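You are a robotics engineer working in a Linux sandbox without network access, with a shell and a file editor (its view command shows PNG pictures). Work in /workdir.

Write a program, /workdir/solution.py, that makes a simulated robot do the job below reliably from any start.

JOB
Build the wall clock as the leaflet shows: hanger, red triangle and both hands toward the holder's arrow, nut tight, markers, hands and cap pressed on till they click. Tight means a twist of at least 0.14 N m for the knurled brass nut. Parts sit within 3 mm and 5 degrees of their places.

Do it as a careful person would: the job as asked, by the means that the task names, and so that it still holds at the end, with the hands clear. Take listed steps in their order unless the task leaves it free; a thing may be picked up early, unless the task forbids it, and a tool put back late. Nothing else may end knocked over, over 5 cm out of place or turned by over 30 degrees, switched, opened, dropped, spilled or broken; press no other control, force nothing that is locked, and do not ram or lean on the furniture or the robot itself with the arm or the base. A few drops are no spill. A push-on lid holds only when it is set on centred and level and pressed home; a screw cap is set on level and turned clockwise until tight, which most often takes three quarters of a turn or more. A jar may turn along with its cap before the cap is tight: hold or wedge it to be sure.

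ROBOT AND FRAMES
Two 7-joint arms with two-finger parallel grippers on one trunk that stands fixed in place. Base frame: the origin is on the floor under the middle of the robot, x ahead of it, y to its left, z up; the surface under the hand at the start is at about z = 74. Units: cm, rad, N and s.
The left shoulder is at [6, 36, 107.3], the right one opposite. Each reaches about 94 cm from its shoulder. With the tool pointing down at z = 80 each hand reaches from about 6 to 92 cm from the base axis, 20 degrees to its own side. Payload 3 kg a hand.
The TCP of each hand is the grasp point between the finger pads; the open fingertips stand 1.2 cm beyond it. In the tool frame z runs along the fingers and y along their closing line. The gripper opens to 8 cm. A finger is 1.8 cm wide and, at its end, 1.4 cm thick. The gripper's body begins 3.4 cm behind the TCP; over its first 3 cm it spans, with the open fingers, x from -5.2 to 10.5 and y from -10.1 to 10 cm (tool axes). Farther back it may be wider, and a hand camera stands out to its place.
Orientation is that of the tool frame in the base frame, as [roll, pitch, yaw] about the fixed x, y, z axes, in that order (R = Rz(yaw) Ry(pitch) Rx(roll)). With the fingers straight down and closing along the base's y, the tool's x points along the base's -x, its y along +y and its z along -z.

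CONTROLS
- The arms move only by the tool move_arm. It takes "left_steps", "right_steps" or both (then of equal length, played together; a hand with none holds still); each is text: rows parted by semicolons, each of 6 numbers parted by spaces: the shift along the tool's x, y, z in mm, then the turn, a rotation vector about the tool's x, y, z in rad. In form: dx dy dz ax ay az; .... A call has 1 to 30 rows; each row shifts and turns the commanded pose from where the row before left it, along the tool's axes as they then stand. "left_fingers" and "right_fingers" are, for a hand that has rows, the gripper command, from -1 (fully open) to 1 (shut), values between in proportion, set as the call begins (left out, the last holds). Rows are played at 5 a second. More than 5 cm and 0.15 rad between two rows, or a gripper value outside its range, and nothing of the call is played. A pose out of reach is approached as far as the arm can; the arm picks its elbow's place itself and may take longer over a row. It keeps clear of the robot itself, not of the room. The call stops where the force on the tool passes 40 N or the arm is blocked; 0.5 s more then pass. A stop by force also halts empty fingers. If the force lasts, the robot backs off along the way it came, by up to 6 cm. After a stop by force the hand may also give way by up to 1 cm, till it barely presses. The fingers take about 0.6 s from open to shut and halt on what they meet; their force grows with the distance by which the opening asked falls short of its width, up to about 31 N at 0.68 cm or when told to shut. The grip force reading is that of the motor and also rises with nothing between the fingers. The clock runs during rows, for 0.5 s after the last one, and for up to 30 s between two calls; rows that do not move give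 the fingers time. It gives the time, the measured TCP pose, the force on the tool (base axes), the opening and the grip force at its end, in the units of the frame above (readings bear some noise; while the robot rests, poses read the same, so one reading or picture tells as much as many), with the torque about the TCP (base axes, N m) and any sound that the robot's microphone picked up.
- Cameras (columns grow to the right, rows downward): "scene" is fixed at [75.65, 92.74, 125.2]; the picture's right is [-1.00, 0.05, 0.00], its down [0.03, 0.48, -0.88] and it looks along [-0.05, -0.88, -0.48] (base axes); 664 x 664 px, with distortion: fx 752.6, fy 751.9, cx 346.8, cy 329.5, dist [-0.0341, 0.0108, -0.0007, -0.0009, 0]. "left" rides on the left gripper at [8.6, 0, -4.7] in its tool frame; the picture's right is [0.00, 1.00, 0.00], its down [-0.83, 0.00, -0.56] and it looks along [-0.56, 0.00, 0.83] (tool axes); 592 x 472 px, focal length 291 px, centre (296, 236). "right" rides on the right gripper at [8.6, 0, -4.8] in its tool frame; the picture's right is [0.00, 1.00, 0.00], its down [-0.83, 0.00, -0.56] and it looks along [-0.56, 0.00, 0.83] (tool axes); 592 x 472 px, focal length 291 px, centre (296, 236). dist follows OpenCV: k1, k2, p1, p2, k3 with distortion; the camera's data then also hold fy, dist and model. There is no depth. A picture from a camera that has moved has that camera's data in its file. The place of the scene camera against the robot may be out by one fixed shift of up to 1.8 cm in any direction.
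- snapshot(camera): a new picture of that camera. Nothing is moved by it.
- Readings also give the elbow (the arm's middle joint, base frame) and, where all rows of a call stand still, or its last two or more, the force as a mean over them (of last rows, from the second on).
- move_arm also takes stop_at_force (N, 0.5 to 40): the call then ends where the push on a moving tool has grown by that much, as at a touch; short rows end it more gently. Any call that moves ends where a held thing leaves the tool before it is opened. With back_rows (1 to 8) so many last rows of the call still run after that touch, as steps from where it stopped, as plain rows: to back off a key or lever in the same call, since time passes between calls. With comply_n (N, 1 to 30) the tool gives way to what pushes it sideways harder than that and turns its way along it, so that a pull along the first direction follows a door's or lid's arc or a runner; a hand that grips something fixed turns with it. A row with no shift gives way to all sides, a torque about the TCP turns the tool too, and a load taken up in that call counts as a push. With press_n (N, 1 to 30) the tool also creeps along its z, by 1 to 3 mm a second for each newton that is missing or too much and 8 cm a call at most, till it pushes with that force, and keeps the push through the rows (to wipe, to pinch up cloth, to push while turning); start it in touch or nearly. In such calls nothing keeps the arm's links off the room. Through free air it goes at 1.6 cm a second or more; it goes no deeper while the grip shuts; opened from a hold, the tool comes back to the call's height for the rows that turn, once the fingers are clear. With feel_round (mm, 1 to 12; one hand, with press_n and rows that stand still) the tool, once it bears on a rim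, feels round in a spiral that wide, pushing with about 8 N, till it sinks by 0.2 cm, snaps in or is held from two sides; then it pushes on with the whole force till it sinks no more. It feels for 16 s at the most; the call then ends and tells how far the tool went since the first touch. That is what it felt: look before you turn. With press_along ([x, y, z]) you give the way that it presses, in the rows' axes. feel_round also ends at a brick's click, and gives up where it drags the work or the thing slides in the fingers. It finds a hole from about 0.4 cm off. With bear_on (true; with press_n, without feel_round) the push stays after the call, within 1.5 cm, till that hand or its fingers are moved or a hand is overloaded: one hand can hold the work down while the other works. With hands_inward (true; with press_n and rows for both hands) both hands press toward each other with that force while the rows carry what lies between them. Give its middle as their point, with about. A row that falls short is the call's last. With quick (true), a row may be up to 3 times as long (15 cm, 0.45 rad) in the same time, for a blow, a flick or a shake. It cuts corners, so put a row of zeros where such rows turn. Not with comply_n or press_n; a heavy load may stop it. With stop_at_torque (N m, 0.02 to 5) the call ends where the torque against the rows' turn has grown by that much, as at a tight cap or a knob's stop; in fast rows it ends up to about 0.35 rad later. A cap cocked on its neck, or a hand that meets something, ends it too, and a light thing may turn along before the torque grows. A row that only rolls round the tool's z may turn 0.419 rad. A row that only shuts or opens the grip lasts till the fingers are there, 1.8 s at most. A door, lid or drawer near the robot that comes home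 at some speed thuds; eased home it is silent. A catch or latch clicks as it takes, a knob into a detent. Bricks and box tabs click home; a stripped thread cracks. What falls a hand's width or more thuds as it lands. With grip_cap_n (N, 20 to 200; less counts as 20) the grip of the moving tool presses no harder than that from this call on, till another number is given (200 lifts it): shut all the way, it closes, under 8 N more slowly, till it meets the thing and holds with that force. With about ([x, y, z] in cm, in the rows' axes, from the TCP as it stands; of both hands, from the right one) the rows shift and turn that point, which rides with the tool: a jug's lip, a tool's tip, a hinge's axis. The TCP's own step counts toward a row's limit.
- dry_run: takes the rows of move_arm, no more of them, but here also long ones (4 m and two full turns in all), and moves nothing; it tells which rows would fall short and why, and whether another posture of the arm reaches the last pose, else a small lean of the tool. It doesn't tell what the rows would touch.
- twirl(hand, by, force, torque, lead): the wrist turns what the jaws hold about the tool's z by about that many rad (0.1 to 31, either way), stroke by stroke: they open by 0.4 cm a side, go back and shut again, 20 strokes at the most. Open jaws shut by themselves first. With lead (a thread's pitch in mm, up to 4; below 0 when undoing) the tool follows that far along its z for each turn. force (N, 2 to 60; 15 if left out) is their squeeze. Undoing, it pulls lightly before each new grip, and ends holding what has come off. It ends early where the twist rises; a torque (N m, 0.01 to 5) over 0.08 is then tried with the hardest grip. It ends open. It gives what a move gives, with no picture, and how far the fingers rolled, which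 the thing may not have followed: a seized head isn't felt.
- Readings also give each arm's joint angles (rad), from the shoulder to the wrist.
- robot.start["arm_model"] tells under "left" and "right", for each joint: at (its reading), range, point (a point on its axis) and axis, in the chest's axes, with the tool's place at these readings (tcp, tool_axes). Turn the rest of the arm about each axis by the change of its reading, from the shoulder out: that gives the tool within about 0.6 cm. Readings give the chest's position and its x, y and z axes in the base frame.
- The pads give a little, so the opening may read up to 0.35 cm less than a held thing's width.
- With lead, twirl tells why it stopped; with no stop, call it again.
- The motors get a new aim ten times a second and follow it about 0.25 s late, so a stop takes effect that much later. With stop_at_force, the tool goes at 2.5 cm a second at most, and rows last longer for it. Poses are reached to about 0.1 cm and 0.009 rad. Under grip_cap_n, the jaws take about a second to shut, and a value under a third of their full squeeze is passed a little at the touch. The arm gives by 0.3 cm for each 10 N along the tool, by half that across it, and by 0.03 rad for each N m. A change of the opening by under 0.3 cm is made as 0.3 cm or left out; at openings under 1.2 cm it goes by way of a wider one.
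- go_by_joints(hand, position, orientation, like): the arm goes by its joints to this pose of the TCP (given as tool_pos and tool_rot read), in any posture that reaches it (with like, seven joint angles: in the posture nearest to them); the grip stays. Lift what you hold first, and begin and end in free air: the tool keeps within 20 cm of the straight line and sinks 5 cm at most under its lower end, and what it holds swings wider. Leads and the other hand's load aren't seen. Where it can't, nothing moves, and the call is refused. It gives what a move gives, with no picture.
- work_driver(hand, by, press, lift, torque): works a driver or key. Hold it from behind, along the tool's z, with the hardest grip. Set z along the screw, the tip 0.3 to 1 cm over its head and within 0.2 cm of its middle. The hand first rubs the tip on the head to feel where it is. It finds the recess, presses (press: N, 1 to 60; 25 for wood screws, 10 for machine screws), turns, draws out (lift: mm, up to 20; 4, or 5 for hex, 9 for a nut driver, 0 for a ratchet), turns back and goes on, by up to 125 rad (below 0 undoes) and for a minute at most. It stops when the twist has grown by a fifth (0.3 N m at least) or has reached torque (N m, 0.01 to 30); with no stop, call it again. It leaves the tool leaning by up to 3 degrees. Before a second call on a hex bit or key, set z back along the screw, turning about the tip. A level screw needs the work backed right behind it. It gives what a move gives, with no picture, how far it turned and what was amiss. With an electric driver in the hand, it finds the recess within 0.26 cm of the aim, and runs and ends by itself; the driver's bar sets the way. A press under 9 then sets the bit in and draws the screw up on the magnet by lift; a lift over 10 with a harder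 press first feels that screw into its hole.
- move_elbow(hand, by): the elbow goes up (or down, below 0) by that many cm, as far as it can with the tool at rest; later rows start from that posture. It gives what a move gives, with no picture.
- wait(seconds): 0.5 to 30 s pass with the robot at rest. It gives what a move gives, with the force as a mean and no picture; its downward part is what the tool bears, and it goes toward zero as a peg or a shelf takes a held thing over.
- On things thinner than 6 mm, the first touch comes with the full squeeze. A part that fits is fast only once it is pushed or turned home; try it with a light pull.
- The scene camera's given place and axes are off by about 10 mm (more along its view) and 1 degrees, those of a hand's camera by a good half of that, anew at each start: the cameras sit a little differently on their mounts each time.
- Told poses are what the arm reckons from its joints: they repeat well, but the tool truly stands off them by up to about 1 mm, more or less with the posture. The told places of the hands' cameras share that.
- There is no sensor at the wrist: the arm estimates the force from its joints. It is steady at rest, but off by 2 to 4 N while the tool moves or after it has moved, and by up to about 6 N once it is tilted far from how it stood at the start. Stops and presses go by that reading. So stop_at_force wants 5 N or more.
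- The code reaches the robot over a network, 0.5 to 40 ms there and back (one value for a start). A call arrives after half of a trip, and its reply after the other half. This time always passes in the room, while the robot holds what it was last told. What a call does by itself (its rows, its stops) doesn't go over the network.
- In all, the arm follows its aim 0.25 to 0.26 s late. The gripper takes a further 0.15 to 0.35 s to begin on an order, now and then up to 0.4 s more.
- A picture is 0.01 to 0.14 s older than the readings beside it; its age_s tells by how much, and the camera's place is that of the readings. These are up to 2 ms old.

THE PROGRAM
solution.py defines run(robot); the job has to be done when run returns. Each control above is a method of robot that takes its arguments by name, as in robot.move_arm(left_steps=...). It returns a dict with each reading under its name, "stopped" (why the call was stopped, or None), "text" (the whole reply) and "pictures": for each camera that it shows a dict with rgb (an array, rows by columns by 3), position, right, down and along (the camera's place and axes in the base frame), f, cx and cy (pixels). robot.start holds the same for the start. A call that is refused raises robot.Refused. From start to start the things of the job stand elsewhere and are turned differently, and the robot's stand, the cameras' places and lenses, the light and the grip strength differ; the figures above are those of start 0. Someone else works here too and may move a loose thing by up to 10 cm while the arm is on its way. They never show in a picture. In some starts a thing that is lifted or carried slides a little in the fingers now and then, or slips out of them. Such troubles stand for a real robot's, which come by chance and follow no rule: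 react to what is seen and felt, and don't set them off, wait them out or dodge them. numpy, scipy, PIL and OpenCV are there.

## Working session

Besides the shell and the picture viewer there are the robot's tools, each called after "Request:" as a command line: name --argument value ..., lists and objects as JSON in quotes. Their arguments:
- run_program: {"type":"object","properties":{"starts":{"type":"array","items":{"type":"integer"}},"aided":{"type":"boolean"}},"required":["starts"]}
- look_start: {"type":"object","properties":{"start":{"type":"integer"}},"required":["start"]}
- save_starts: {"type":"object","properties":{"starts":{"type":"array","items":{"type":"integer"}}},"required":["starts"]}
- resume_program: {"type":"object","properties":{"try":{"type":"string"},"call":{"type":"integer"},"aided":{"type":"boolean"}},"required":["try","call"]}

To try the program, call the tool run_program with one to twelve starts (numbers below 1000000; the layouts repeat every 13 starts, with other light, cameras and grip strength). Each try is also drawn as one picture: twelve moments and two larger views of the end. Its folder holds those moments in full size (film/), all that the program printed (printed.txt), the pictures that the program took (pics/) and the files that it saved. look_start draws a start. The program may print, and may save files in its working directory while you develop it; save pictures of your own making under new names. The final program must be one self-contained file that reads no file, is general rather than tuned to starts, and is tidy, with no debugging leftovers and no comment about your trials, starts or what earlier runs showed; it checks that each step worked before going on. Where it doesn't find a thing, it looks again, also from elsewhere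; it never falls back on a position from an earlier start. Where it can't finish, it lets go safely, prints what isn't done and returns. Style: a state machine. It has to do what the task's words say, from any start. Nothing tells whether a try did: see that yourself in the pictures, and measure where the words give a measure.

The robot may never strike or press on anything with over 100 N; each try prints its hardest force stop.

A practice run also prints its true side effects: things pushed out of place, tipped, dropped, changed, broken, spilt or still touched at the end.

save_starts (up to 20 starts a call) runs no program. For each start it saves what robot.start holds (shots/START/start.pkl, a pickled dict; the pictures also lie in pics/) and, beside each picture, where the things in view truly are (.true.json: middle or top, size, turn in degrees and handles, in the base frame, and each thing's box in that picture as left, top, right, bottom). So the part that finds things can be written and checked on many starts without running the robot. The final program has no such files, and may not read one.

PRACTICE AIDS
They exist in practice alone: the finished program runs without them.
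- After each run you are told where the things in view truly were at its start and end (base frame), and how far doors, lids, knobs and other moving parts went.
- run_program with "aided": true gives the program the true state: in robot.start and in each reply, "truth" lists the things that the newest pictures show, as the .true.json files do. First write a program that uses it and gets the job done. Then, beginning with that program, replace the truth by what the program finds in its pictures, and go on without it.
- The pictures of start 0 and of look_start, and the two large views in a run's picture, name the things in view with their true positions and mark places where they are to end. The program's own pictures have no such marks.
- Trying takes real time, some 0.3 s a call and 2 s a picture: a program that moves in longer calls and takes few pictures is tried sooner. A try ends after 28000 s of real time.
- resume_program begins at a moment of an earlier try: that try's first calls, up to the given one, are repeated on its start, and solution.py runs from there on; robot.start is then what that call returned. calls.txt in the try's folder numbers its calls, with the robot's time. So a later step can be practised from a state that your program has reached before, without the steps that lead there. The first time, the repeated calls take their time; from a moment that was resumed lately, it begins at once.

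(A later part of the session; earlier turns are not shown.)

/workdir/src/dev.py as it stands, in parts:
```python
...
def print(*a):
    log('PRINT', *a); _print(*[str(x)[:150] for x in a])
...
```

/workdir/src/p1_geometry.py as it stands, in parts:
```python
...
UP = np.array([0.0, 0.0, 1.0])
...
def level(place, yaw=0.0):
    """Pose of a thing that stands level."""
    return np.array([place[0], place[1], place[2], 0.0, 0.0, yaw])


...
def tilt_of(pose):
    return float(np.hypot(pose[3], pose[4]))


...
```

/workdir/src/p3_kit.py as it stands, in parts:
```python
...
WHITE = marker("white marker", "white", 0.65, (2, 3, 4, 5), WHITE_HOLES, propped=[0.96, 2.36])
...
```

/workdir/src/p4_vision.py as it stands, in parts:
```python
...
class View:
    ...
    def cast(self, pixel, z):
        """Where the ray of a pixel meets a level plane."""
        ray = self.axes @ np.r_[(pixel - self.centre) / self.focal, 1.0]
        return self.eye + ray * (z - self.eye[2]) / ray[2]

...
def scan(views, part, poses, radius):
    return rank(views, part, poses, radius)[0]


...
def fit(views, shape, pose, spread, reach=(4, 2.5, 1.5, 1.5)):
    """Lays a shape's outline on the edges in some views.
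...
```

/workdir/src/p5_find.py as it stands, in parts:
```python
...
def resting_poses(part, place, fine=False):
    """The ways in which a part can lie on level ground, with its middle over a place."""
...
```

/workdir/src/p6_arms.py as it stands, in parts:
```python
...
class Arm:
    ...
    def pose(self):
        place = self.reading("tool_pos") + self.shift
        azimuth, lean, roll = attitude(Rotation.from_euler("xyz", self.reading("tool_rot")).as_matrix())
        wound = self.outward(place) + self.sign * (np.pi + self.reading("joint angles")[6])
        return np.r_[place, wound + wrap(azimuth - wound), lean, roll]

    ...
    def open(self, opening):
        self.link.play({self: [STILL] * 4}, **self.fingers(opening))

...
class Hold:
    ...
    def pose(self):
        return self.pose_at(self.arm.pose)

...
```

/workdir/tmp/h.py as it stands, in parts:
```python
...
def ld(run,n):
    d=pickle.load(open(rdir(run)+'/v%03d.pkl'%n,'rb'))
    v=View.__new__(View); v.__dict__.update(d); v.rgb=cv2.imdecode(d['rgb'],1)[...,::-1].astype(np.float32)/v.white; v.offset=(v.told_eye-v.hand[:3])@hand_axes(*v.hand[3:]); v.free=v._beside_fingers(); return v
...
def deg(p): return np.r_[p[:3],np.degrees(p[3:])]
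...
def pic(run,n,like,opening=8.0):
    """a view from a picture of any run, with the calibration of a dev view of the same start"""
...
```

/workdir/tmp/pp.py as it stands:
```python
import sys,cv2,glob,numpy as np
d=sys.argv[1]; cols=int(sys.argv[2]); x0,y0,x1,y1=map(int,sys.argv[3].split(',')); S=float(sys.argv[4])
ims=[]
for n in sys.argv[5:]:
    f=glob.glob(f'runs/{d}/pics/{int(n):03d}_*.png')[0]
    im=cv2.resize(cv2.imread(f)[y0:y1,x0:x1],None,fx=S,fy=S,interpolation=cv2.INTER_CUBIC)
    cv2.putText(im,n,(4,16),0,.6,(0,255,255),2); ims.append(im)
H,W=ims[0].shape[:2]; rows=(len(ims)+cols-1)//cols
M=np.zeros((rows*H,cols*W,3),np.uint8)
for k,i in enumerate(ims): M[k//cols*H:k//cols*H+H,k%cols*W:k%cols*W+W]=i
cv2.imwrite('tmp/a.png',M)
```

```bash
cd /workdir && cat src/p7* | sed -n 1,200p
```

```text
# ------------------------------------------------------------------------ what is on the table

def prism(pose, size, top, bottom=0.0, rounding=0.0):
    """An upright solid: x, y, yaw, half length, half width, corner radius, bottom and top."""
    return [pose[0], pose[1], pose[5], size[0] / 2, size[1] / 2, rounding, pose[2] + bottom, pose[2] + top]


def pillar(place, radius, top, bottom=0.0):
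    return prism(level(place), (2 * radius, 2 * radius), top, bottom, radius)


def part_solids(part, pose):
    solids = [pillar(pose, part.radius, SHAFT_TIP if part.body else part.height)]
    if part.blade:
        solids.append(prism(level(on(pose, (part.blade / 2, 0, 0)), pose[5]), (part.blade, 1.0), 0.25))
    if part.body:
        solids.append(prism(pose, (2 * part.body, 2 * part.body), MOVEMENT_TOP))
    return solids


class Room:
    """Solids that stand on the table."""

    def __init__(self, solids):
        self.solids = np.array([prism(np.zeros(6), (999, 999), 0, -9), *solids])
        self.bottoms, self.tops = self.solids[:, 6], self.solids[:, 7]

    def aside(self, points):
        """How far each point lies from each solid, as seen from above."""
        x, y, yaw, length, width, rounding = self.solids.T[:6]
        dx, dy = points[:, :1] - x, points[:, 1:2] - y
        along = np.abs(dx * np.cos(yaw) + dy * np.sin(yaw)) - length + rounding
        across = np.abs(dy * np.cos(yaw) - dx * np.sin(yaw)) - width + rounding
        return beyond(along, across) - rounding

    def clearance(self, balls):
        z = balls[:, 2:3]
        return (beyond(self.aside(balls), np.maximum(self.bottoms - z, z - self.tops)) - balls[:, 3:]).min()

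    def dip(self, balls):
        """How far some balls that reach into the ground must rise to be clear of it."""
        lift = 0.0
        for _ in range(4):
            clearance = self.clearance(balls + [0, 0, lift, 0])
            if clearance >= 0 or lift > 1.4:
                break
            lift += 0.01 - clearance
        return lift

    def headroom(self, balls, margin):
        """How far some balls must rise to pass over everything near them."""
        near = self.aside(balls) < balls[:, 3:] + margin
        return (np.where(near, self.tops, 0).max(1) + margin + balls[:, 3] - balls[:, 2]).max()

    def tallest(self, place, reach):
        return self.tops[self.aside(np.array([place]))[0] < reach].max()

    def floors(self, place, reach):
        """The heights of the broad surfaces within reach of a place."""
        aside = self.aside(np.array([place]))[0]
        buried = max(self.tops[(aside < -reach) & (self.bottoms < 1)])
        broad = (aside < reach) & (self.solids[:, 3:5].min(1) > 2) & (self.tops >= buried)
        return np.unique(self.tops[broad].round(1))

    def hover(self, part, pose):
        """How far a part lies over the nearest floor, or under it; a pin may be in a hole."""
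        lows = [on(pose, part.hull)[:, 2].min(), *([pose[2]] if tilt_of(pose) < 0.2 else [])]
        return min((low - floor for low in lows for floor in self.floors(pose, part.extent)), key=abs)

    def bodies(self, floor):
        """The corners of the solids that rise above a floor."""
        ring = circle(1.0)[:, :2]
        for x, y, yaw, length, width, rounding, bottom, top in self.solids[self.tops > floor + 0.3]:
            outline = np.sign(ring.round(6)) * [length - rounding, width - rounding] + (rounding + 0.1) * ring
            corners = np.c_[outline, np.zeros(len(ring))]
            yield np.vstack([on(level((x, y, z), yaw), corners) for z in (max(bottom, floor), top)])


def beyond(a, b):
    """The signed distance from a corner, given those from its two sides."""
    return np.hypot(np.maximum(a, 0), np.maximum(b, 0)) + np.minimum(np.maximum(a, b), 0)


class Bench:
    """The poses of the things as they were last seen."""

    def __init__(self):
        self.holder = self.stand = self.dial = None
        self.movement = None              # once it is in its pocket
        self.dial_on = False
        self.trays = {}
        self.stock = {}                   # by kind, the parts that wait to be picked
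        self.fitted = []                  # (part, hole) of what is on the dial

    @property
    def filled(self):
        return [hole for _, hole in self.fitted if hole is not None]

    def seat(self, part, hole=None):
        """Where a part is to end."""
        if self.dial_on:
            place = on(self.dial, np.zeros(3) if hole is None else HOLES[hole]) + (part.seat - DIAL_SEAT) * UP
            return level(place, self.holder[5] + wrap(self.dial[5] - self.holder[5]) / 2)
        foot = on(self.holder, POCKET) if self.movement is None else self.movement[:3]
        return level(foot + (part.seat - POCKET_FLOOR) * UP, self.holder[5])

    def dial_turn(self):
        """The turn that the dial still needs.  The nut will take up the pocket's play clockwise."""
        return wrap(self.holder[5] - 0.6 * POCKET_PLAY - self.dial[5])

    def room(self, without=None):
        pocket = level(on(self.holder, POCKET), self.holder[5])
        solids = [prism(self.holder, HOLDER_SIZE, 0, -HOLDER_TOP), prism(moved(pocket, up=-POCKET_FLOOR), CLAMPS, 0.25),
                  *(pillar(place - POCKET_FLOOR * UP, 0.5, 0.5) for place in on(self.holder, SCREWS)),
                  prism(pocket, (POCKET_WIDTH,) * 2, POCKET_WALL - POCKET_FLOOR),
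                  *(pillar(place, 0.65, POST_TOP - POCKET_FLOOR) for place in on(self.holder, POSTS))]
        if self.dial is not None:
            solids += [pillar(self.dial, DIAL_RADIUS, 0, -DIAL_THICK),
                       pillar(self.stand, STAND_RADIUS, -DIAL_THICK, -DIAL_STAND)]
        for tray, pose in self.trays.items():
            solids += [prism(pose, tray.size, 0, -tray.top)]
            solids += [prism(level(on(pose, bar), pose[5]), BAR, 0, -bar[2]) for bar in tray.bars]
        parts = [(part, pose) for part, poses in self.stock.items() for pose in poses if pose is not without]
        parts += [(part, self.seat(part, hole)) for part, hole in self.fitted]
        parts += [] if self.movement is None else [(MOVEMENT, self.movement)]
        return Room(solids + [solid for part, pose in parts for solid in part_solids(part, pose)])

    def sight(self, view):
        """Measures the topmost of holder, movement and dial, and returns whether it is seen in place."""
        if self.dial_on:
            name, shape, z, spread = "dial", dial_shape(self.filled), DIAL_SEAT, (0.3, 0.3, 0.1, 0.003, 0.003, 0.05)
        elif self.movement is not None:
            name, shape, z, spread = "movement", IN_POCKET, POCKET_FLOOR, (0.3, 0.3, 0.01, 0, 0, 0.05)
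        else:
            name, shape, z, spread = "holder", HOLDER, HOLDER_TOP, (0.1, 0.1, 0.05, 0, 0, 0)
        before = getattr(self, name)
        pose, support = fit([view], shape, level((*before[:2], z), before[5]), spread, ROUGH)
        seen = support > (0.45 if gap(pose, before) < 0.2 else 0.7)
        if seen:
            setattr(self, name, pose)
        return seen

    def dial_height(self, view):
        spread = (0.2, 0.2, 0.5, 0.003, 0.003, 0.03)
        return fit([view], dial_shape(self.filled), self.dial, spread, (12,) + ROUGH)[0][2]

    def take_stock(self, view, tray):
        """Notes where a tray and its parts are, and returns whether it is seen."""
        found = find_stock(view, tray, view.middle(tray.top), 30)
        if found is not None:
            self.trays[tray] = found[0]
            self.stock.update(found[1])
        return found is not None

    def strays(self, views, part, place, radius, fine=False):
        """How a part may lie loose near a place: (pose, score) for each ground and tilt, the likeliest first."""
        room, found = self.room(), []
        lookalikes = [on(self.dial, HOLES[k] + circle(1.25 if k in GOLD_HOLES else 0.7)) for k in range(12)]
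        if part.colour in ("white", "steel"):
            tab = np.array([(x, y, 0.25 - POCKET_FLOOR) for x, y in rectangle(2.7, 2.7)])
            lookalikes += [on(self.holder, screw + tab) for screw in SCREWS]
        extent = 2.0 if part.pointer and not fine else None
        for floor in room.floors(place, radius):
            poses = resting_poses(part, np.r_[place[:2], floor], fine)
            ledge = part.flat and any(floor + 0.3 < top < floor + 1.6 for top in room.floors(place, radius))
            for over in (0, 1.3) if ledge else (0,):      # it may lie behind a low edge, or lean on it
                blind = [view.without([*room.bodies(floor + over), *lookalikes]) for view in views]
                found += [(pose, score) for pose, score in rank(blind, part, poses, radius, extent)
                          if score > 0.1 and floor in room.floors(pose, part.extent)]
        kinds = {}
        for pose, score in sorted(found, key=lambda stray: -stray[1]):
            kinds.setdefault((round(pose[2], 1), round(tilt_of(pose), 1)), (pose, score))
        return list(kinds.values())

    def suspects(self, view, part, spot):
        """The places round a spot where a part seems to lie, the likeliest first."""
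        tiles = [spot + (x, y, 0) for x, y in product((-9, -3, 3, 9), repeat=2)]
        found = [stray for tile in tiles for stray in self.strays([view], part, tile, 3.3)[:1]]
        places = [pose for pose, score in sorted(found, key=lambda stray: -stray[1]) if score > 0.2]
        return [place for k, place in enumerate(places) if all(gap(place, other) > 1.5 for other in places[:k])]


# ----------------------------------------------------------------------------------- planning

SPINS = np.arange(-12, 12) * np.pi / 12
PART_LEAN = 0.35                          # shows the held part and its seat well
SEAT_LEANS = (-0.25, 1.25)
TABLE_LEANS = np.linspace(-0.55, 0.84, 9)
SPARE_PLACES = [np.array([x, y, 0.0]) for x in range(63, 85, 3) for y in range(-42, 49, 3)]
SEATED_LINES = np.radians([62, 69])       # of the cradle at the holder: in reach, clear of its posts


@dataclass
class Grasp:
    hold: Hold
    pose: np.ndarray                      # the part's
    hand: np.ndarray
    way: np.ndarray                       # from there to where the hand comes from and leaves
    opening: float
    grazing: bool                         # the fingertips go down to the ground
```

```bash
cd /workdir && sed -n '/^class Hold/,/^class Cradle/p' src/p6* && cat src/dev.py | head -140; cat mk.py
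```

```text
class Hold:
    """A part in a hand: its place and axes in the tool frame."""

    def __init__(self, arm, part, width, hand, pose):
        self.arm, self.part, self.width = arm, part, width
        self.update(hand, pose)
        self.place[1] = 0.0

    def update(self, hand, pose):
        axes = hand_axes(*hand[3:])
        self.place, self.axes = (pose[:3] - hand[:3]) @ axes, axes.T @ thing_axes(pose)

    def pose_at(self, hand):
        axes = hand_axes(*hand[3:])
        return thing_pose(hand[:3] + axes @ self.place, axes @ self.axes)

    @property
    def pose(self):
        return self.pose_at(self.arm.pose)

    @property
    def firm(self):
        return self.arm.squeezes and -0.5 < self.arm.opening - self.width < 0.2

    @property
    def lean(self):
        """The hand's lean at which the part is upright."""
        return np.arctan2(self.axes[0, 2], -self.axes[2, 2])

    @property
    def spin(self):
        """How far the upright part's x is turned from the hand's azimuth."""
        return bearing(hand_axes(0, self.lean) @ self.axes[:, 0])

    def hand_for(self, seat, azimuth):
        """The hand's pose that sets the part on a seat; a part with a blade decides the azimuth."""
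        azimuth = seat[5] - self.spin if self.part.blade else azimuth
        return self.arm.wound(hand_pose(seat, azimuth, self.lean, self.place))

    def shut(self):
        """Shuts the fingers.  Rubber has to stay round: it is held lightly, and taken anew if it is squashed."""
        if self.part is not SPACER:
            return self.arm.grip()
        for squeeze in (0.4, 0.4, 0.45, 0.5):
            self.arm.grip(opening=self.width - squeeze)
            if self.firm:
                return
            self.release()

    def check(self):
        if not self.firm:
            raise Trouble(f"the {self.part.name} is not in the fingers")

    def look(self, view):
        """Measures the part in the fingers, where it may have slid."""
        self.check()
        pose, support = measure([view], self.part, self.pose)
        if support < 0.35 or points_so([view], self.part, pose) < 0.5:
            raise Trouble(f"the {self.part.name} can't be made out in the fingers")
        self.update(view.hand, pose)

    def sag(self, by):
        """Notes that the part hangs lower than was thought; in the picture it stays where it is."""
        ray = self.place - CAMERA
        self.place = self.place + ray * by / (self.arm.down @ ray)

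    def release(self):
        self.arm.open(self.width + 0.9)


class Cradle:


# ============================================================ development harness
import pickle, base64, traceback, sys
np.set_printoptions(precision=2, suppress=True, linewidth=200)
_LOG = open('log.txt', 'w')
_N = {'calls': 0, 'pics': 0, 'truth': None}
_print = print
_SEEN = {}
VERBOSE = False
def HOOK(job, name): return None
def log(*a):
    _LOG.write(' '.join(str(x) for x in a) + '\n'); _LOG.flush()
def print(*a):
    log('PRINT', *a); _print(*[str(x)[:150] for x in a])
def _deg(p): return np.r_[p[:3], np.degrees(p[3:])]
class _Robot:
    def __init__(s, r): s.r = r; s.start = r.start; s.Refused = r.Refused; s.last = r.start
    def move_arm(s, **k):
        r = s.r.move_arm(**k); _N['calls'] += 1; s.last = r
        o = {a: (np.round(b, 2) if not isinstance(b, str) else b) for a, b in k.items() if not a.endswith('steps') and a != 'press_along'}
        for h in ('left', 'right'):
            if h + '_steps' in k:
                log('   #%d' % _N['calls'], h[0], k[h + '_steps'].count(';') + 1, np.array(r[h + '_tool_pos']) - 74 * UP, 'F', np.array(r[h + '_wrist_force']), 'tz', r[h + '_wrist_torque'][2], 'op', r[h + '_opening'], r[h + '_grasp_force'],
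                    *['%s=%s' % (a.replace('_fingers', ''), b) for a, b in o.items()], *(['STOP ' + r['stopped'][:130]] if r['stopped'] else []), *(['HEARD ' + str(r['heard'])] if r.get('heard') else []),
                    *[str(v) for a, v in r.items() if 'first touch' in a], *(['Q', np.round(r[h + '_joint angles'], 1)] if abs(r[h + '_joint angles'][2]) > 1 or 'short' in r['text'] else []), *['SHORT ' + l[:110] for l in r['text'].split('\n') if 'short' in l][:1])
        return r
    def snapshot(s, **k):
        r = s.r.snapshot(**k); _N['calls'] += 1; _N['truth'] = r.get('truth'); return r
    def __getattr__(s, n):
        def f(**k):
            _N['calls'] += 1
            try: r = getattr(s.r, n)(**k)
            except s.Refused as e: log('   REFUSED', n, str(e)[:200]); raise
            log('   #%d' % _N['calls'], n, r['text'][:170] if n == 'dry_run' else (r['stopped'], k['hand'], np.round(r[k['hand'] + '_joint angles'], 1))); return r
        return f
_follow = Link.follow
def follow(self, paths, *a, **k):
    r = _follow(self, paths, *a, **k)
    if len(paths) == 1 and k.get('step', 9) < 0.9:
        for arm, ps in paths.items(): log('      err', _deg(arm.pose - ps[-1]))
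    return r
Link.follow = follow
_look = Arm.look
def look(self):
    v = _look(self); _N['pics'] += 1; v.n = _N['pics']
    d = dict(v.__dict__); d['rgb'] = np.round(v.rgb * v.white).astype(np.uint8); d['truth'] = _N['truth']; d.pop('free')
    ok, d['rgb'] = cv2.imencode('.png', d['rgb'][..., ::-1])
    pickle.dump(d, open('v%03d.pkl' % v.n, 'wb'))
    log('   LOOK v%03d' % v.n, self.side, _deg(v.hand))
    for t in _N['truth'] or []:
        L = _SEEN.setdefault(t['name'], [])
        if not any(np.linalg.norm(np.subtract(c, t['centre'])) < 0.6 for c in L):
            if v.n > 23 or L and 'marker' not in t['name']: log('   MOVED', t['name'], t['centre'], t['yaw'], t['tilt'])
            L.append(t['centre'])
    return v
Arm.look = look
_fit = fit
_FITS = []
def fit(views, shape, pose, spread, *a, **k):
    p, s = _fit(views, shape, pose, spread, *a, **k)
    who = sys._getframe(1).f_code.co_name
    _FITS.append(([v.n for v in views], who, shape.__dict__, p))
    t = ''
    if _N['truth']:
        T = min(_N['truth'], key=lambda t: gap(t['centre'], p))
        if gap(T['centre'], p) < 1.5: t = 'T %s %s %s %s' % (T['name'].split()[-1], T['centre'], T['yaw'], T['tilt'])
    if who != 'measure':
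        log('   FIT', who, [v.n for v in views], _deg(p), 'd', _deg(p - pose), '%.2f' % s, t)
    return p, s
def _T(p):
    if not _N['truth']: return ''
    T = min(_N['truth'], key=lambda t: gap(t['centre'], p))
    return 'T %s %s %s %s' % (T['name'].split()[-1], T['centre'], T['yaw'], T['tilt']) if gap(T['centre'], p) < 2.5 else ''
_measure = measure
def measure(views, part, pose):
    p, s = _measure(views, part, pose); log('   MEAS', [v.n for v in views], _deg(p), 'd', _deg(p - pose), '%.2f' % s, _T(p)); return p, s
_scan = scan
def scan(views, part, poses, radius):
    p, s = _scan(views, part, poses, radius); who = sys._getframe(1).f_code.co_name
    if who != 'find_stock' and (radius < 3 or s > 0.15): log('   SCAN', who, [v.n for v in views], _deg(p), '%.2f' % s, _T(p))
    return p, s
_choose = choose_grasp
def choose_grasp(room, arms, part, pose, seats, tried):
    import time; t = time.process_time()
    g = _choose(room, arms, part, pose, seats, tried)
    if g is None: log('   GRASP none'); return g
    log('   GRASP', g.hold.arm.side, _deg(g.hand), 'lean after %.2f' % g.hold.lean, 'w', g.hold.width, g.opening, g.way, 'cpu %.1f' % (time.process_time() - t)); return g
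_cal = calibrate
def calibrate(*a):
    m, h, s = _cal(*a); log('   CAL', _deg(m), _deg(h), '%.2f' % s); return m, h, s
def _wrap(name):
    f = getattr(Job, name)
    def g(self):
        log('STATE', name, self.step.name, 'call', _N['calls'], 't', self.link.reply['t'])
        r, rep = self.link.robot, self.link.reply
        self.link.robot = None; self.link.reply = {k: v for k, v in rep.items() if k not in ('pictures', 'truth', 'arm_model')}
        import io
        class P(pickle.Pickler):
            def persistent_id(s, o):
                if isinstance(o, (Part, Tray)): return ('part', o.name)
                if isinstance(o, State): return ('state', o.name)
                if isinstance(o, type) and o.__name__ in ('Job', 'Arm', 'Link', 'Hold', 'Step', 'Bench', 'Cradle', 'Grasp'): return ('cls', o.__name__)
        b = io.BytesIO()
        try:
            P(b).dump((name, dict(_N, truth=None), self)); open('state%04d.pkl' % _N['calls'], 'wb').write(b.getvalue())
        except Exception as e: log('nopickle', e)
        self.link.robot, self.link.reply = r, rep
        if _N['calls'] > 2400: log('PRINT LIMIT'); return State.DONE
        if STOP and STOP in name + ' ' + self.step.name: return State.DONE
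        try: return HOOK(self, name) or f(self)
        except (ValueError, cv2.error): log('PRINT Error', traceback.format_exc()); raise
    setattr(Job, name, g)
for _s in State:
    if _s.value not in ('done', 'next_step'): _wrap(_s.value)
def run(robot):
    import io
    r = _Robot(robot)
    try:
        if RESUMES and robot.start['t'] > 1:
            global STOP
            STOP, RESUME = RESUMES[min(RESUMES, key=lambda t: abs(t - robot.start['t']))]
            class U(pickle.Unpickler):
                def persistent_load(s, i):
                    if i[0] == 'part': return [p for p in globals().values() if isinstance(p, (Part, Tray)) and p.name == i[1]][0]
                    return State[i[1]] if i[0] == 'state' else globals()[i[1]]
            name, n, job = U(io.BytesIO(base64.b64decode(RESUME))).load()
            _N.update(n); fresh = Job(r)
            for k, v in fresh.__dict__.items(): job.__dict__.setdefault(k, v)
            job.link.robot = r; job.run(State(name))
        else: Job(r).run()
    except Exception:
        log(traceback.format_exc()); _print(traceback.format_exc()[-600:])
    pickle.dump(_FITS, open('fits.pkl', 'wb'))
import sys,glob,base64,re
# mk.py [final] [stop=..] [resume=43.22:1279:stopword,...] [extra=file]
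A=dict(a.split('=') if '=' in a else (a,1) for a in sys.argv[1:])
s=''.join(open(f).read() for f in sorted(glob.glob('/workdir/src/p*.py')))
if 'final' not in A:
    r={}
    for case in A['resume'].split(',') if 'resume' in A else []:
        run,call,stop=(case.split(':')+[''])[:3]; a=run.split('.')
        d=glob.glob('/workdir/runs/%03d_start%s'%(int(a[0]),a[1]))[0]
        t=float(re.search(r'call %d t ([\d.]+)'%int(call),open(d+'/log.txt').read())[1])
        r[t]=(stop or A.get('stop'),base64.b64encode(open(d+'/state%04d.pkl'%int(call),'rb').read()))
    s+='\nSTOP=%r\nRESUMES=%r\n'%(A.get('stop'),r)+open('/workdir/src/dev.py').read()
    if 'extra' in A: s+=open(A['extra']).read()
compile(s,'solution','exec'); open('/workdir/solution.py','w').write(s); print(len(s.split('\n')),'lines')
```

```bash
cd /workdir && python mk.py "stop=find_part movement" && cat runs/091_start4006/printed.txt; cat runs/091_start4004/printed.txt; ls runs/091_start4006/pics | sed -n '1,200p' | tr '\n' ' ' | cut -c1-1500
```

```text
2489 lines
white marker: the right arm was stopped: stopped in row 8 (right hand): the held thing left the tool; the commanded pose is now the measured one
white marker: the white marker is not in the fingers
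pressing the white markers: a marker did not click
pressing the white markers: a marker did not click
the clock is built
nut: the right arm was stopped: stopped in row 9 (right hand): the held thing left the tool; the commanded pose is now the measured one
nut: the nut is nowhere in sight
nut: the nut is nowhere in sight
nut: the nut is nowhere in sight
nut: the nut is nowhere in sight
not done: nut, running the nut down, aligning the dial, tightening the nut, gold marker, gold marker, gold marker, gold marker, pressing the gold markers, white marker, white marker, white marker, white marker, white marker, white marker, white marker, white marker, pressing the white markers, hour hand, minute hand, cap, last inspection
000_left.json 000_left.png 000_right.json 000_right.png 000_scene.json 000_scene.png 006_left.json 006_left.png 010_left.json 010_left.png 012_left.json 012_left.png 015_left.json 015_left.png 017_left.json 017_left.png 020_left.json 020_left.png 022_left.json 022_left.png 025_left.json 025_left.png 027_left.json 027_left.png 030_left.json 030_left.png 032_left.json 032_left.png 038_right.json 038_right.png 042_right.json 042_right.png 044_right.json 044_right.png 047_right.json 047_right.png 049_right.json 049_right.png 052_right.json 052_right.png 054_right.json 054_right.png 057_right.json 057_right.png 059_right.json 059_right.png 062_right.json 062_right.png 065_right.json 065_right.png 070_left.json 070_left.png 073_left.json 073_left.png 077_left.json 077_left.png 079_left.json 079_left.png 083_left.json 083_left.png 085_left.json 085_left.png 093_left.json 093_left.png 095_left.json 095_left.png 100_left.json 100_left.png 104_left.json 104_left.png 111_left.json 111_left.png 114_left.json 114_left.png 119_right.json 119_right.png 121_right.json 121_right.png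 128_right.json 128_right.png 130_right.json 130_right.png 137_right.json 137_right.png 141_left.json 141_left.png 143_left.json 143_left.png 148_right.json 148_right.png 157_left.json 157_left.png 160_left.json 160_left.png 161_right.json 161_right.png 164_left.json 164_left.png 165_right.json 165_right.png 169_left.json 169_left.png 170_right.json 170_right.png 172_left.json 172_left.png 173_right.json 173_right.
```

Request:
run_program --starts '[4004,4006]' --aided true

```text
start 4004: the program ran to its end; ended at 98 s after 53 calls; force stops 0; side effects: none; picture: runs/092_start4004/film.png
truly, at the start (base frame, cm): clock movement middle [80.4, 40.3, 77.4], turned -22.0 degrees; red rubber spacer middle [83.4, -7.6, 75.8], turned -92.0 degrees; blue resin dial middle [63.3, 42.1, 80.5], turned -84.0 degrees; steel washer middle [83.3, -13.6, 75.7], turned -92.0 degrees; knurled brass nut middle [83.1, -19.6, 75.2], turned -92.0 degrees; large gold marker middle [64.7, -4.8, 75.6], turned -100.0 degrees; large gold marker middle [63.9, -9.0, 75.6], turned -100.0 degrees; large gold marker middle [69.0, -5.6, 75.6], turned -100.0 degrees; large gold marker middle [68.2, -9.8, 75.6], turned -100.0 degrees; small white marker middle [63.1, -13.1, 75.6], turned -100.0 degrees; small white marker middle [62.4, -17.2, 75.6], turned -100.0 degrees; small white marker middle [61.6, -21.4, 75.6], turned -100.0 degrees; small white marker middle [60.9, -25.5, 75.6], turned -100.0 degrees; small white marker middle [67.5, -13.9, 75.6], turned -100.0 degrees; small white marker middle [66.7, -18.0, 75.6], turned -100.0 degrees; small white marker middle [65.9, -22.2, 75.6], turned -100.0 degrees
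truly, at the end (base frame, cm): clock movement middle [80.4, 40.3, 77.4], turned -22.0 degrees; red rubber spacer middle [83.4, -7.6, 75.8], turned -92.0 degrees; blue resin dial middle [63.3, 42.1, 80.5], turned -84.0 degrees; steel washer middle [83.3, -13.6, 75.7], turned -92.0 degrees; knurled brass nut middle [83.1, -19.6, 75.2], turned -92.0 degrees; large gold marker middle [64.7, -4.8, 75.6], turned -100.0 degrees; large gold marker middle [63.9, -9.0, 75.6], turned -100.0 degrees; large gold marker middle [69.0, -5.6, 75.6], turned -100.0 degrees; large gold marker middle [68.2, -9.8, 75.6], turned -100.0 degrees; small white marker middle [61.6, -21.4, 75.6], turned -100.0 degrees; small white marker middle [60.9, -25.5, 75.6], turned -100.0 degrees; small white marker middle [67.5, -13.9, 75.6], turned -100.0 degrees; small white marker middle [65.2, -26.3, 75.6], turned -100.0 degrees; short hour hand middle [77.9, -8.3, 75.2], turned 178.0 degrees; long minute hand middle [77.6, -20.3, 75.2], turned 178.0 degrees; black center cap middle [82.9, -25.6, 75.3], turned -92.0 degrees
not done: movement, red spacer, dial, washer, nut, running the nut down, aligning the dial, tightening the nut, gold marker, gold marker, gold marker,

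start 4006: the program ran to its end; ended at 98 s after 53 calls; force stops 0; side effects: none; picture: runs/092_start4006/film.png
truly, at the start (base frame, cm): clock movement middle [86.8, 37.9, 77.4], turned -18.0 degrees; red rubber spacer middle [84.8, -3.5, 75.8], turned -88.0 degrees; blue resin dial middle [66.9, 44.7, 80.5], turned -129.0 degrees; steel washer middle [85.0, -9.5, 75.7], turned -88.0 degrees; knurled brass nut middle [85.2, -15.5, 75.2], turned -88.0 degrees; large gold marker middle [60.4, -0.5, 75.6], turned -91.0 degrees; large gold marker middle [60.3, -4.7, 75.6], turned -91.0 degrees; large gold marker middle [64.8, -0.6, 75.6], turned -91.0 degrees; large gold marker middle [64.7, -4.8, 75.6], turned -91.0 degrees; small white marker middle [60.3, -8.9, 75.6], turned -91.0 degrees; small white marker middle [60.2, -13.1, 75.6], turned -91.0 degrees; small white marker middle [60.1, -17.3, 75.6], turned -91.0 degrees; small white marker middle [60.0, -21.5, 75.6], turned -91.0 degrees; small white marker middle [64.7, -9.0, 75.6], turned -91.0 degrees; small white marker middle [64.6, -13.2, 75.6], turned -91.0 degrees; small white marker middle [64.5, -17.4, 75.6], turned -91.0 degrees
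truly, at the end (base frame, cm): clock movement middle [86.8, 37.9, 77.4], turned -18.0 degrees; red rubber spacer middle [84.8, -3.5, 75.8], turned -88.0 degrees; blue resin dial middle [66.9, 44.7, 80.5], turned -129.0 degrees; steel washer middle [85.0, -9.5, 75.7], turned -88.0 degrees; knurled brass nut middle [85.2, -15.5, 75.2], turned -88.0 degrees; large gold marker middle [60.4, -0.5, 75.6], turned -91.0 degrees; large gold marker middle [60.3, -4.7, 75.6], turned -91.0 degrees; large gold marker middle [64.8, -0.6, 75.6], turned -91.0 degrees; large gold marker middle [64.7, -4.8, 75.6], turned -91.0 degrees; small white marker middle [60.3, -8.9, 75.6], turned -91.0 degrees; small white marker middle [60.2, -13.1, 75.6], turned -91.0 degrees; small white marker middle [60.1, -17.3, 75.6], turned -91.0 degrees; small white marker middle [60.0, -21.5, 75.6], turned -91.0 degrees; small white marker middle [64.7, -9.0, 75.6], turned -91.0 degrees; small white marker middle [64.6, -13.2, 75.6], turned -91.0 degrees; small white marker middle [64.5, -17.4, 75.6], turned -91.0 degrees
not done: movement, red spacer, dial, washer, nut, running the nut down, aligning the dial, tightening the nut, gold marker, gold marker, gold marker,
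```

```bash
cd /workdir && grep -n "LOOK\|CAL" runs/092_start4006/log.txt | tail -5; ls runs/091_start4006/pics/*.png | sed 's/.*\///' | awk -F_ '$1>690 && $1<800' | tr '\n' ' '; python tmp/pp.py 091_start4006 3 150,150,450,450 1.6 725 727 737 739 745 747 752; sed -n '715,756p' runs/091_start4006/calls.txt | cut -c1-200
```

```text
49:   LOOK v019 right [  69.31    6.12   15.81 -101.18  -11.52   11.26]
51:   LOOK v020 right [  65.82    8.26   13.93 -143.41  -20.11    0.21]
53:   LOOK v021 right [  65.77    8.14   17.52 -143.58  -11.52   -0.32]
54:   CAL [-0.18  0.35 -0.49 -0.1  -0.32  0.37] [74.16 14.97  0.87  0.08  0.13  0.03] 0.98
57:   LOOK v022 right [61.47 -9.94 35.36  0.4  34.49 -0.66]
694_right.png 698_right.png 702_right.png 707_right.png 710_right.png 712_right.png 721_right.png 725_right.png 727_right.png 733_right.png 737_right.png 739_right.png 745_right.png 747_right.png 752_right.png 756_left.png 715 1153.1 s move_arm
716 1155.0 s move_arm
717 1158.8 s move_arm
718 1159.9 s move_arm
719 1161.0 s move_arm
720 1162.2 s move_arm
721 1163.3 s move_arm
722 1164.5 s move_arm
723 1165.6 s move_arm
724 1167.7 s move_arm
725 1170.6 s move_arm
726 1171.8 s move_arm
727 1172.9 s move_arm
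728 1174.0 s move_arm
729 1175.2 s move_arm
730 1176.3 s move_arm
731 1178.5 s move_arm
732 1182.1 s move_arm
733 1183.2 s move_arm
734 1184.3 s move_arm
735 1185.5 s move_arm
736 1186.6 s move_arm
737 1187.8 s move_arm
738 1189.5 s move_arm
739 1193.0 s move_arm
740 1194.1 s move_arm
741 1195.3 s move_arm
742 1196.4 s move_arm
743 1197.5 s move_arm
744 1198.7 s move_arm
745 1200.6 s move_arm
746 1203.8 s move_arm
747 1204.9 s move_arm
748 1206.1 s move_arm
749 1207.2 s move_arm
750 1208.3 s move_arm
751 1209.5 s move_arm
752 1211.2 s move_arm
753 1214.4 s move_arm
754 1215.5 s move_arm
755 1216.7 s move_arm
756 1217.8 s move_arm
```

View /workdir/tmp/a.png

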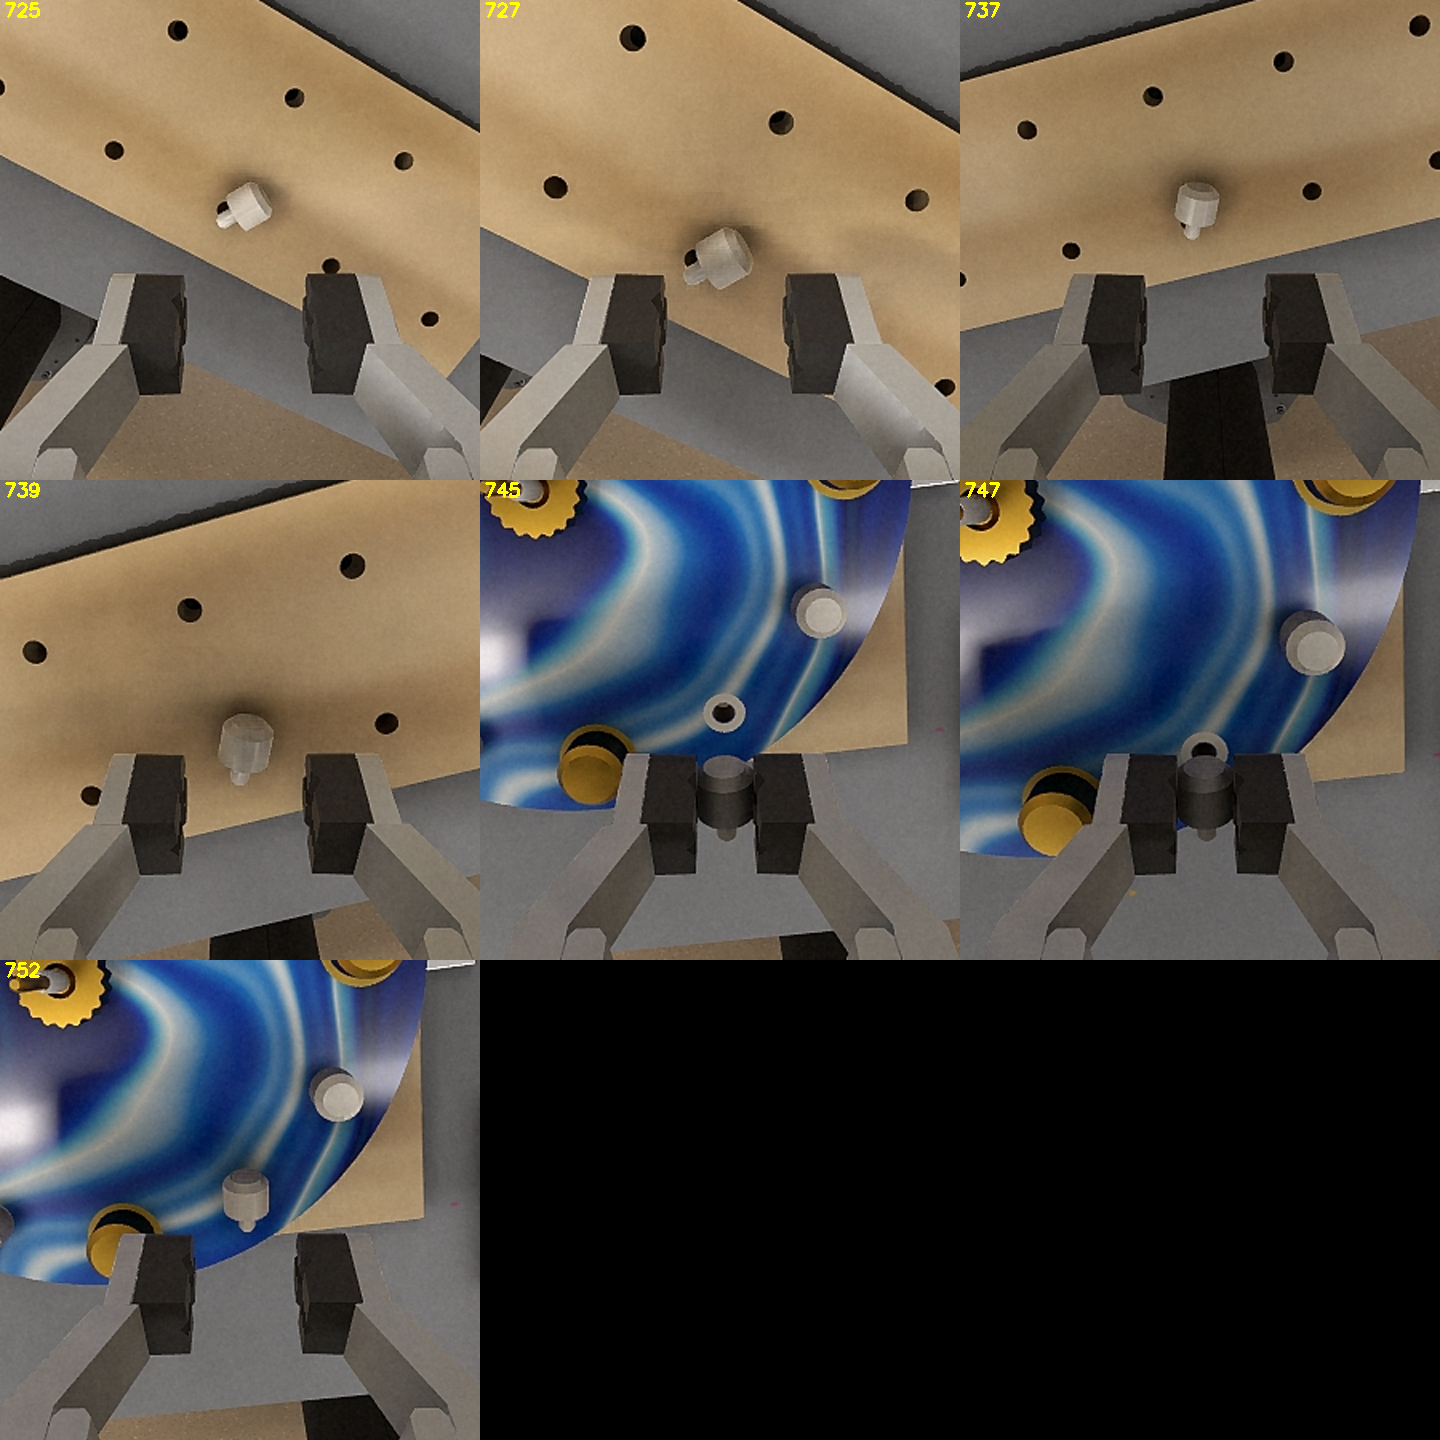

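```bash
cd /workdir && cat > tmp/top1.py <<'E'
exec(open('tmp/h.py').read())
like=ld('92.4006',22)
def lying(views,part,pose,floor):
    L=[p for p in resting_poses(part,np.r_[pose[:2],floor]) if tilt_of(p)>.2]
    t=time.time(); o,s=scan(views,part,L,0.8)
    u,su=scan(views,part,[pose],0.1)
    fo,so=fit(views,part.shape,o,(0.2,0.2,0.1,0.1,0.1,0))
    fu,sup=fit(views,part.shape,pose,(0.2,0.2,0.03,0,0,0))
    return 'up %.2f %.2f  lying %.2f %.2f'%(su,sup,s,so),deg(o),'%.2f'%(time.time()-t)
for ns in ((725,),(725,727),(737,),(737,739)):
    vs=[pic('91.4006',n,like,3.5) for n in ns]
    px={725:(303,276),737:(298,275)}[ns[0]]
    p=level(vs[0].cast(np.array(px,float),1.9)-0.5*UP)
    p,_=scan(vs,WHITE,[p],1.0); p,_=fit(vs,WHITE.shape,p,(0.2,0.2,0.03,0,0,0))
    print(ns,deg(p),*lying(vs,WHITE,p,1.4))
v=pic('91.4006',752,like,2.2)
p=level(v.cast(np.array((303,295),float),4.86)-0.5*UP); p,_=scan([v],WHITE,[p],1.0);p,_=fit([v],WHITE.shape,p,(0.2,0.2,0.03,0,0,0))
print(752,deg(p),*lying([v],WHITE,p,4.3))
E
python tmp/top1.py; ls -d runs/0[6-8]*/ | tr '\n' ' ' | cut -c1-3000; du -sh runs
```

```text
(725,) [ 60.733 -13.583   1.4     0.      0.      0.   ] up 0.41 0.44  lying 0.60 0.85 [ 60.425 -13.395   2.05   45.     77.942 -30.   ] 0.06
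(725, 727) [ 60.704 -13.639   1.404   0.      0.      0.   ] up 0.39 0.54  lying 0.58 0.85 [ 60.459 -13.389   2.05   45.     77.942 -30.   ] 0.11
(737,) [ 60.783 -13.542   1.404   0.      0.      0.   ] up 0.38 0.55  lying 0.59 0.90 [ 60.537 -13.417   2.05   45.     77.942 -30.   ] 0.06
(737, 739) [ 60.758 -13.543   1.416   0.      0.      0.   ] up 0.38 0.53  lying 0.50 0.75 [ 61.253 -13.793   2.05  -45.    -77.942 150.   ] 0.10
752 [66.256 11.067  4.367  0.     0.     0.   ] up 0.35 0.49  lying 0.46 0.92 [66.006 11.067  4.95   0.    90.     0.   ] 0.06
runs/060_start36/ runs/061_start33/ runs/062_start37/ runs/062_start38/ runs/062_start39/ runs/062_start40/ runs/062_start41/ runs/062_start42/ runs/062_start43/ runs/062_start44/ runs/063_start37/ runs/064_start43/ runs/065_start37/ runs/066_start42/ runs/067_start45/ runs/067_start46/ runs/067_start47/ runs/067_start48/ runs/067_start49/ runs/067_start50/ runs/067_start51/ runs/067_start52/ runs/067_start53/ runs/067_start54/ runs/067_start55/ runs/067_start56/ runs/068_start55/ runs/069_start47/ runs/070_start57/ runs/070_start58/ runs/070_start59/ runs/070_start60/ runs/070_start61/ runs/070_start62/ runs/070_start63/ runs/070_start64/ runs/070_start65/ runs/070_start66/ runs/070_start67/ runs/070_start68/ runs/071_start65/ runs/072_start100/ runs/072_start101/ runs/072_start102/ runs/072_start103/ runs/072_start104/ runs/072_start105/ runs/072_start106/ runs/072_start107/ runs/072_start108/ runs/072_start109/ runs/072_start110/ runs/072_start111/ runs/073_start106/ runs/073_start111/ runs/074_start106/ runs/075_start106/ runs/076_start111/ runs/077_start69/ runs/077_start70/ runs/077_start71/ runs/077_start72/ runs/077_start73/ runs/077_start74/ runs/078_start72/ runs/079_start74/ runs/080_start112/ runs/080_start113/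 runs/080_start114/ runs/080_start115/ runs/080_start116/ runs/080_start117/ runs/080_start118/ runs/080_start119/ runs/080_start120/ runs/080_start121/ runs/080_start122/ runs/080_start123/ runs/081_start2001/ runs/081_start2002/ runs/081_start2003/ runs/081_start2004/ runs/081_start2005/ runs/081_start2006/ runs/081_start2007/ runs/081_start2008/ runs/081_start2009/ runs/081_start2010/ runs/081_start2011/ runs/081_start2012/ runs/082_start2009/ runs/083_start57/ runs/083_start58/ runs/083_start59/ runs/083_start60/ runs/083_start61/ runs/083_start62/ runs/083_start63/ runs/083_start64/ runs/083_start65/ runs/083_start66/ runs/083_start67/ runs/083_start68/ runs/084_start57/ runs/084_start58/ runs/084_start59/ runs/084_start60/ runs/084_start61/ runs/084_start62/ runs/085_start3001/ runs/085_start3002/ runs/085_start3003/ runs/085_start3004/ runs/085_start3005/ runs/085_start3006/ runs/085_start3007/ runs/085_start3008/ runs/085_start3009/ runs/085_start3010/ runs/085_start3011/ runs/085_start3012/ runs/086_start3001/ runs/087_start3001/ runs/088_start3001/ runs/089_start3001/ 
22G	runs
```

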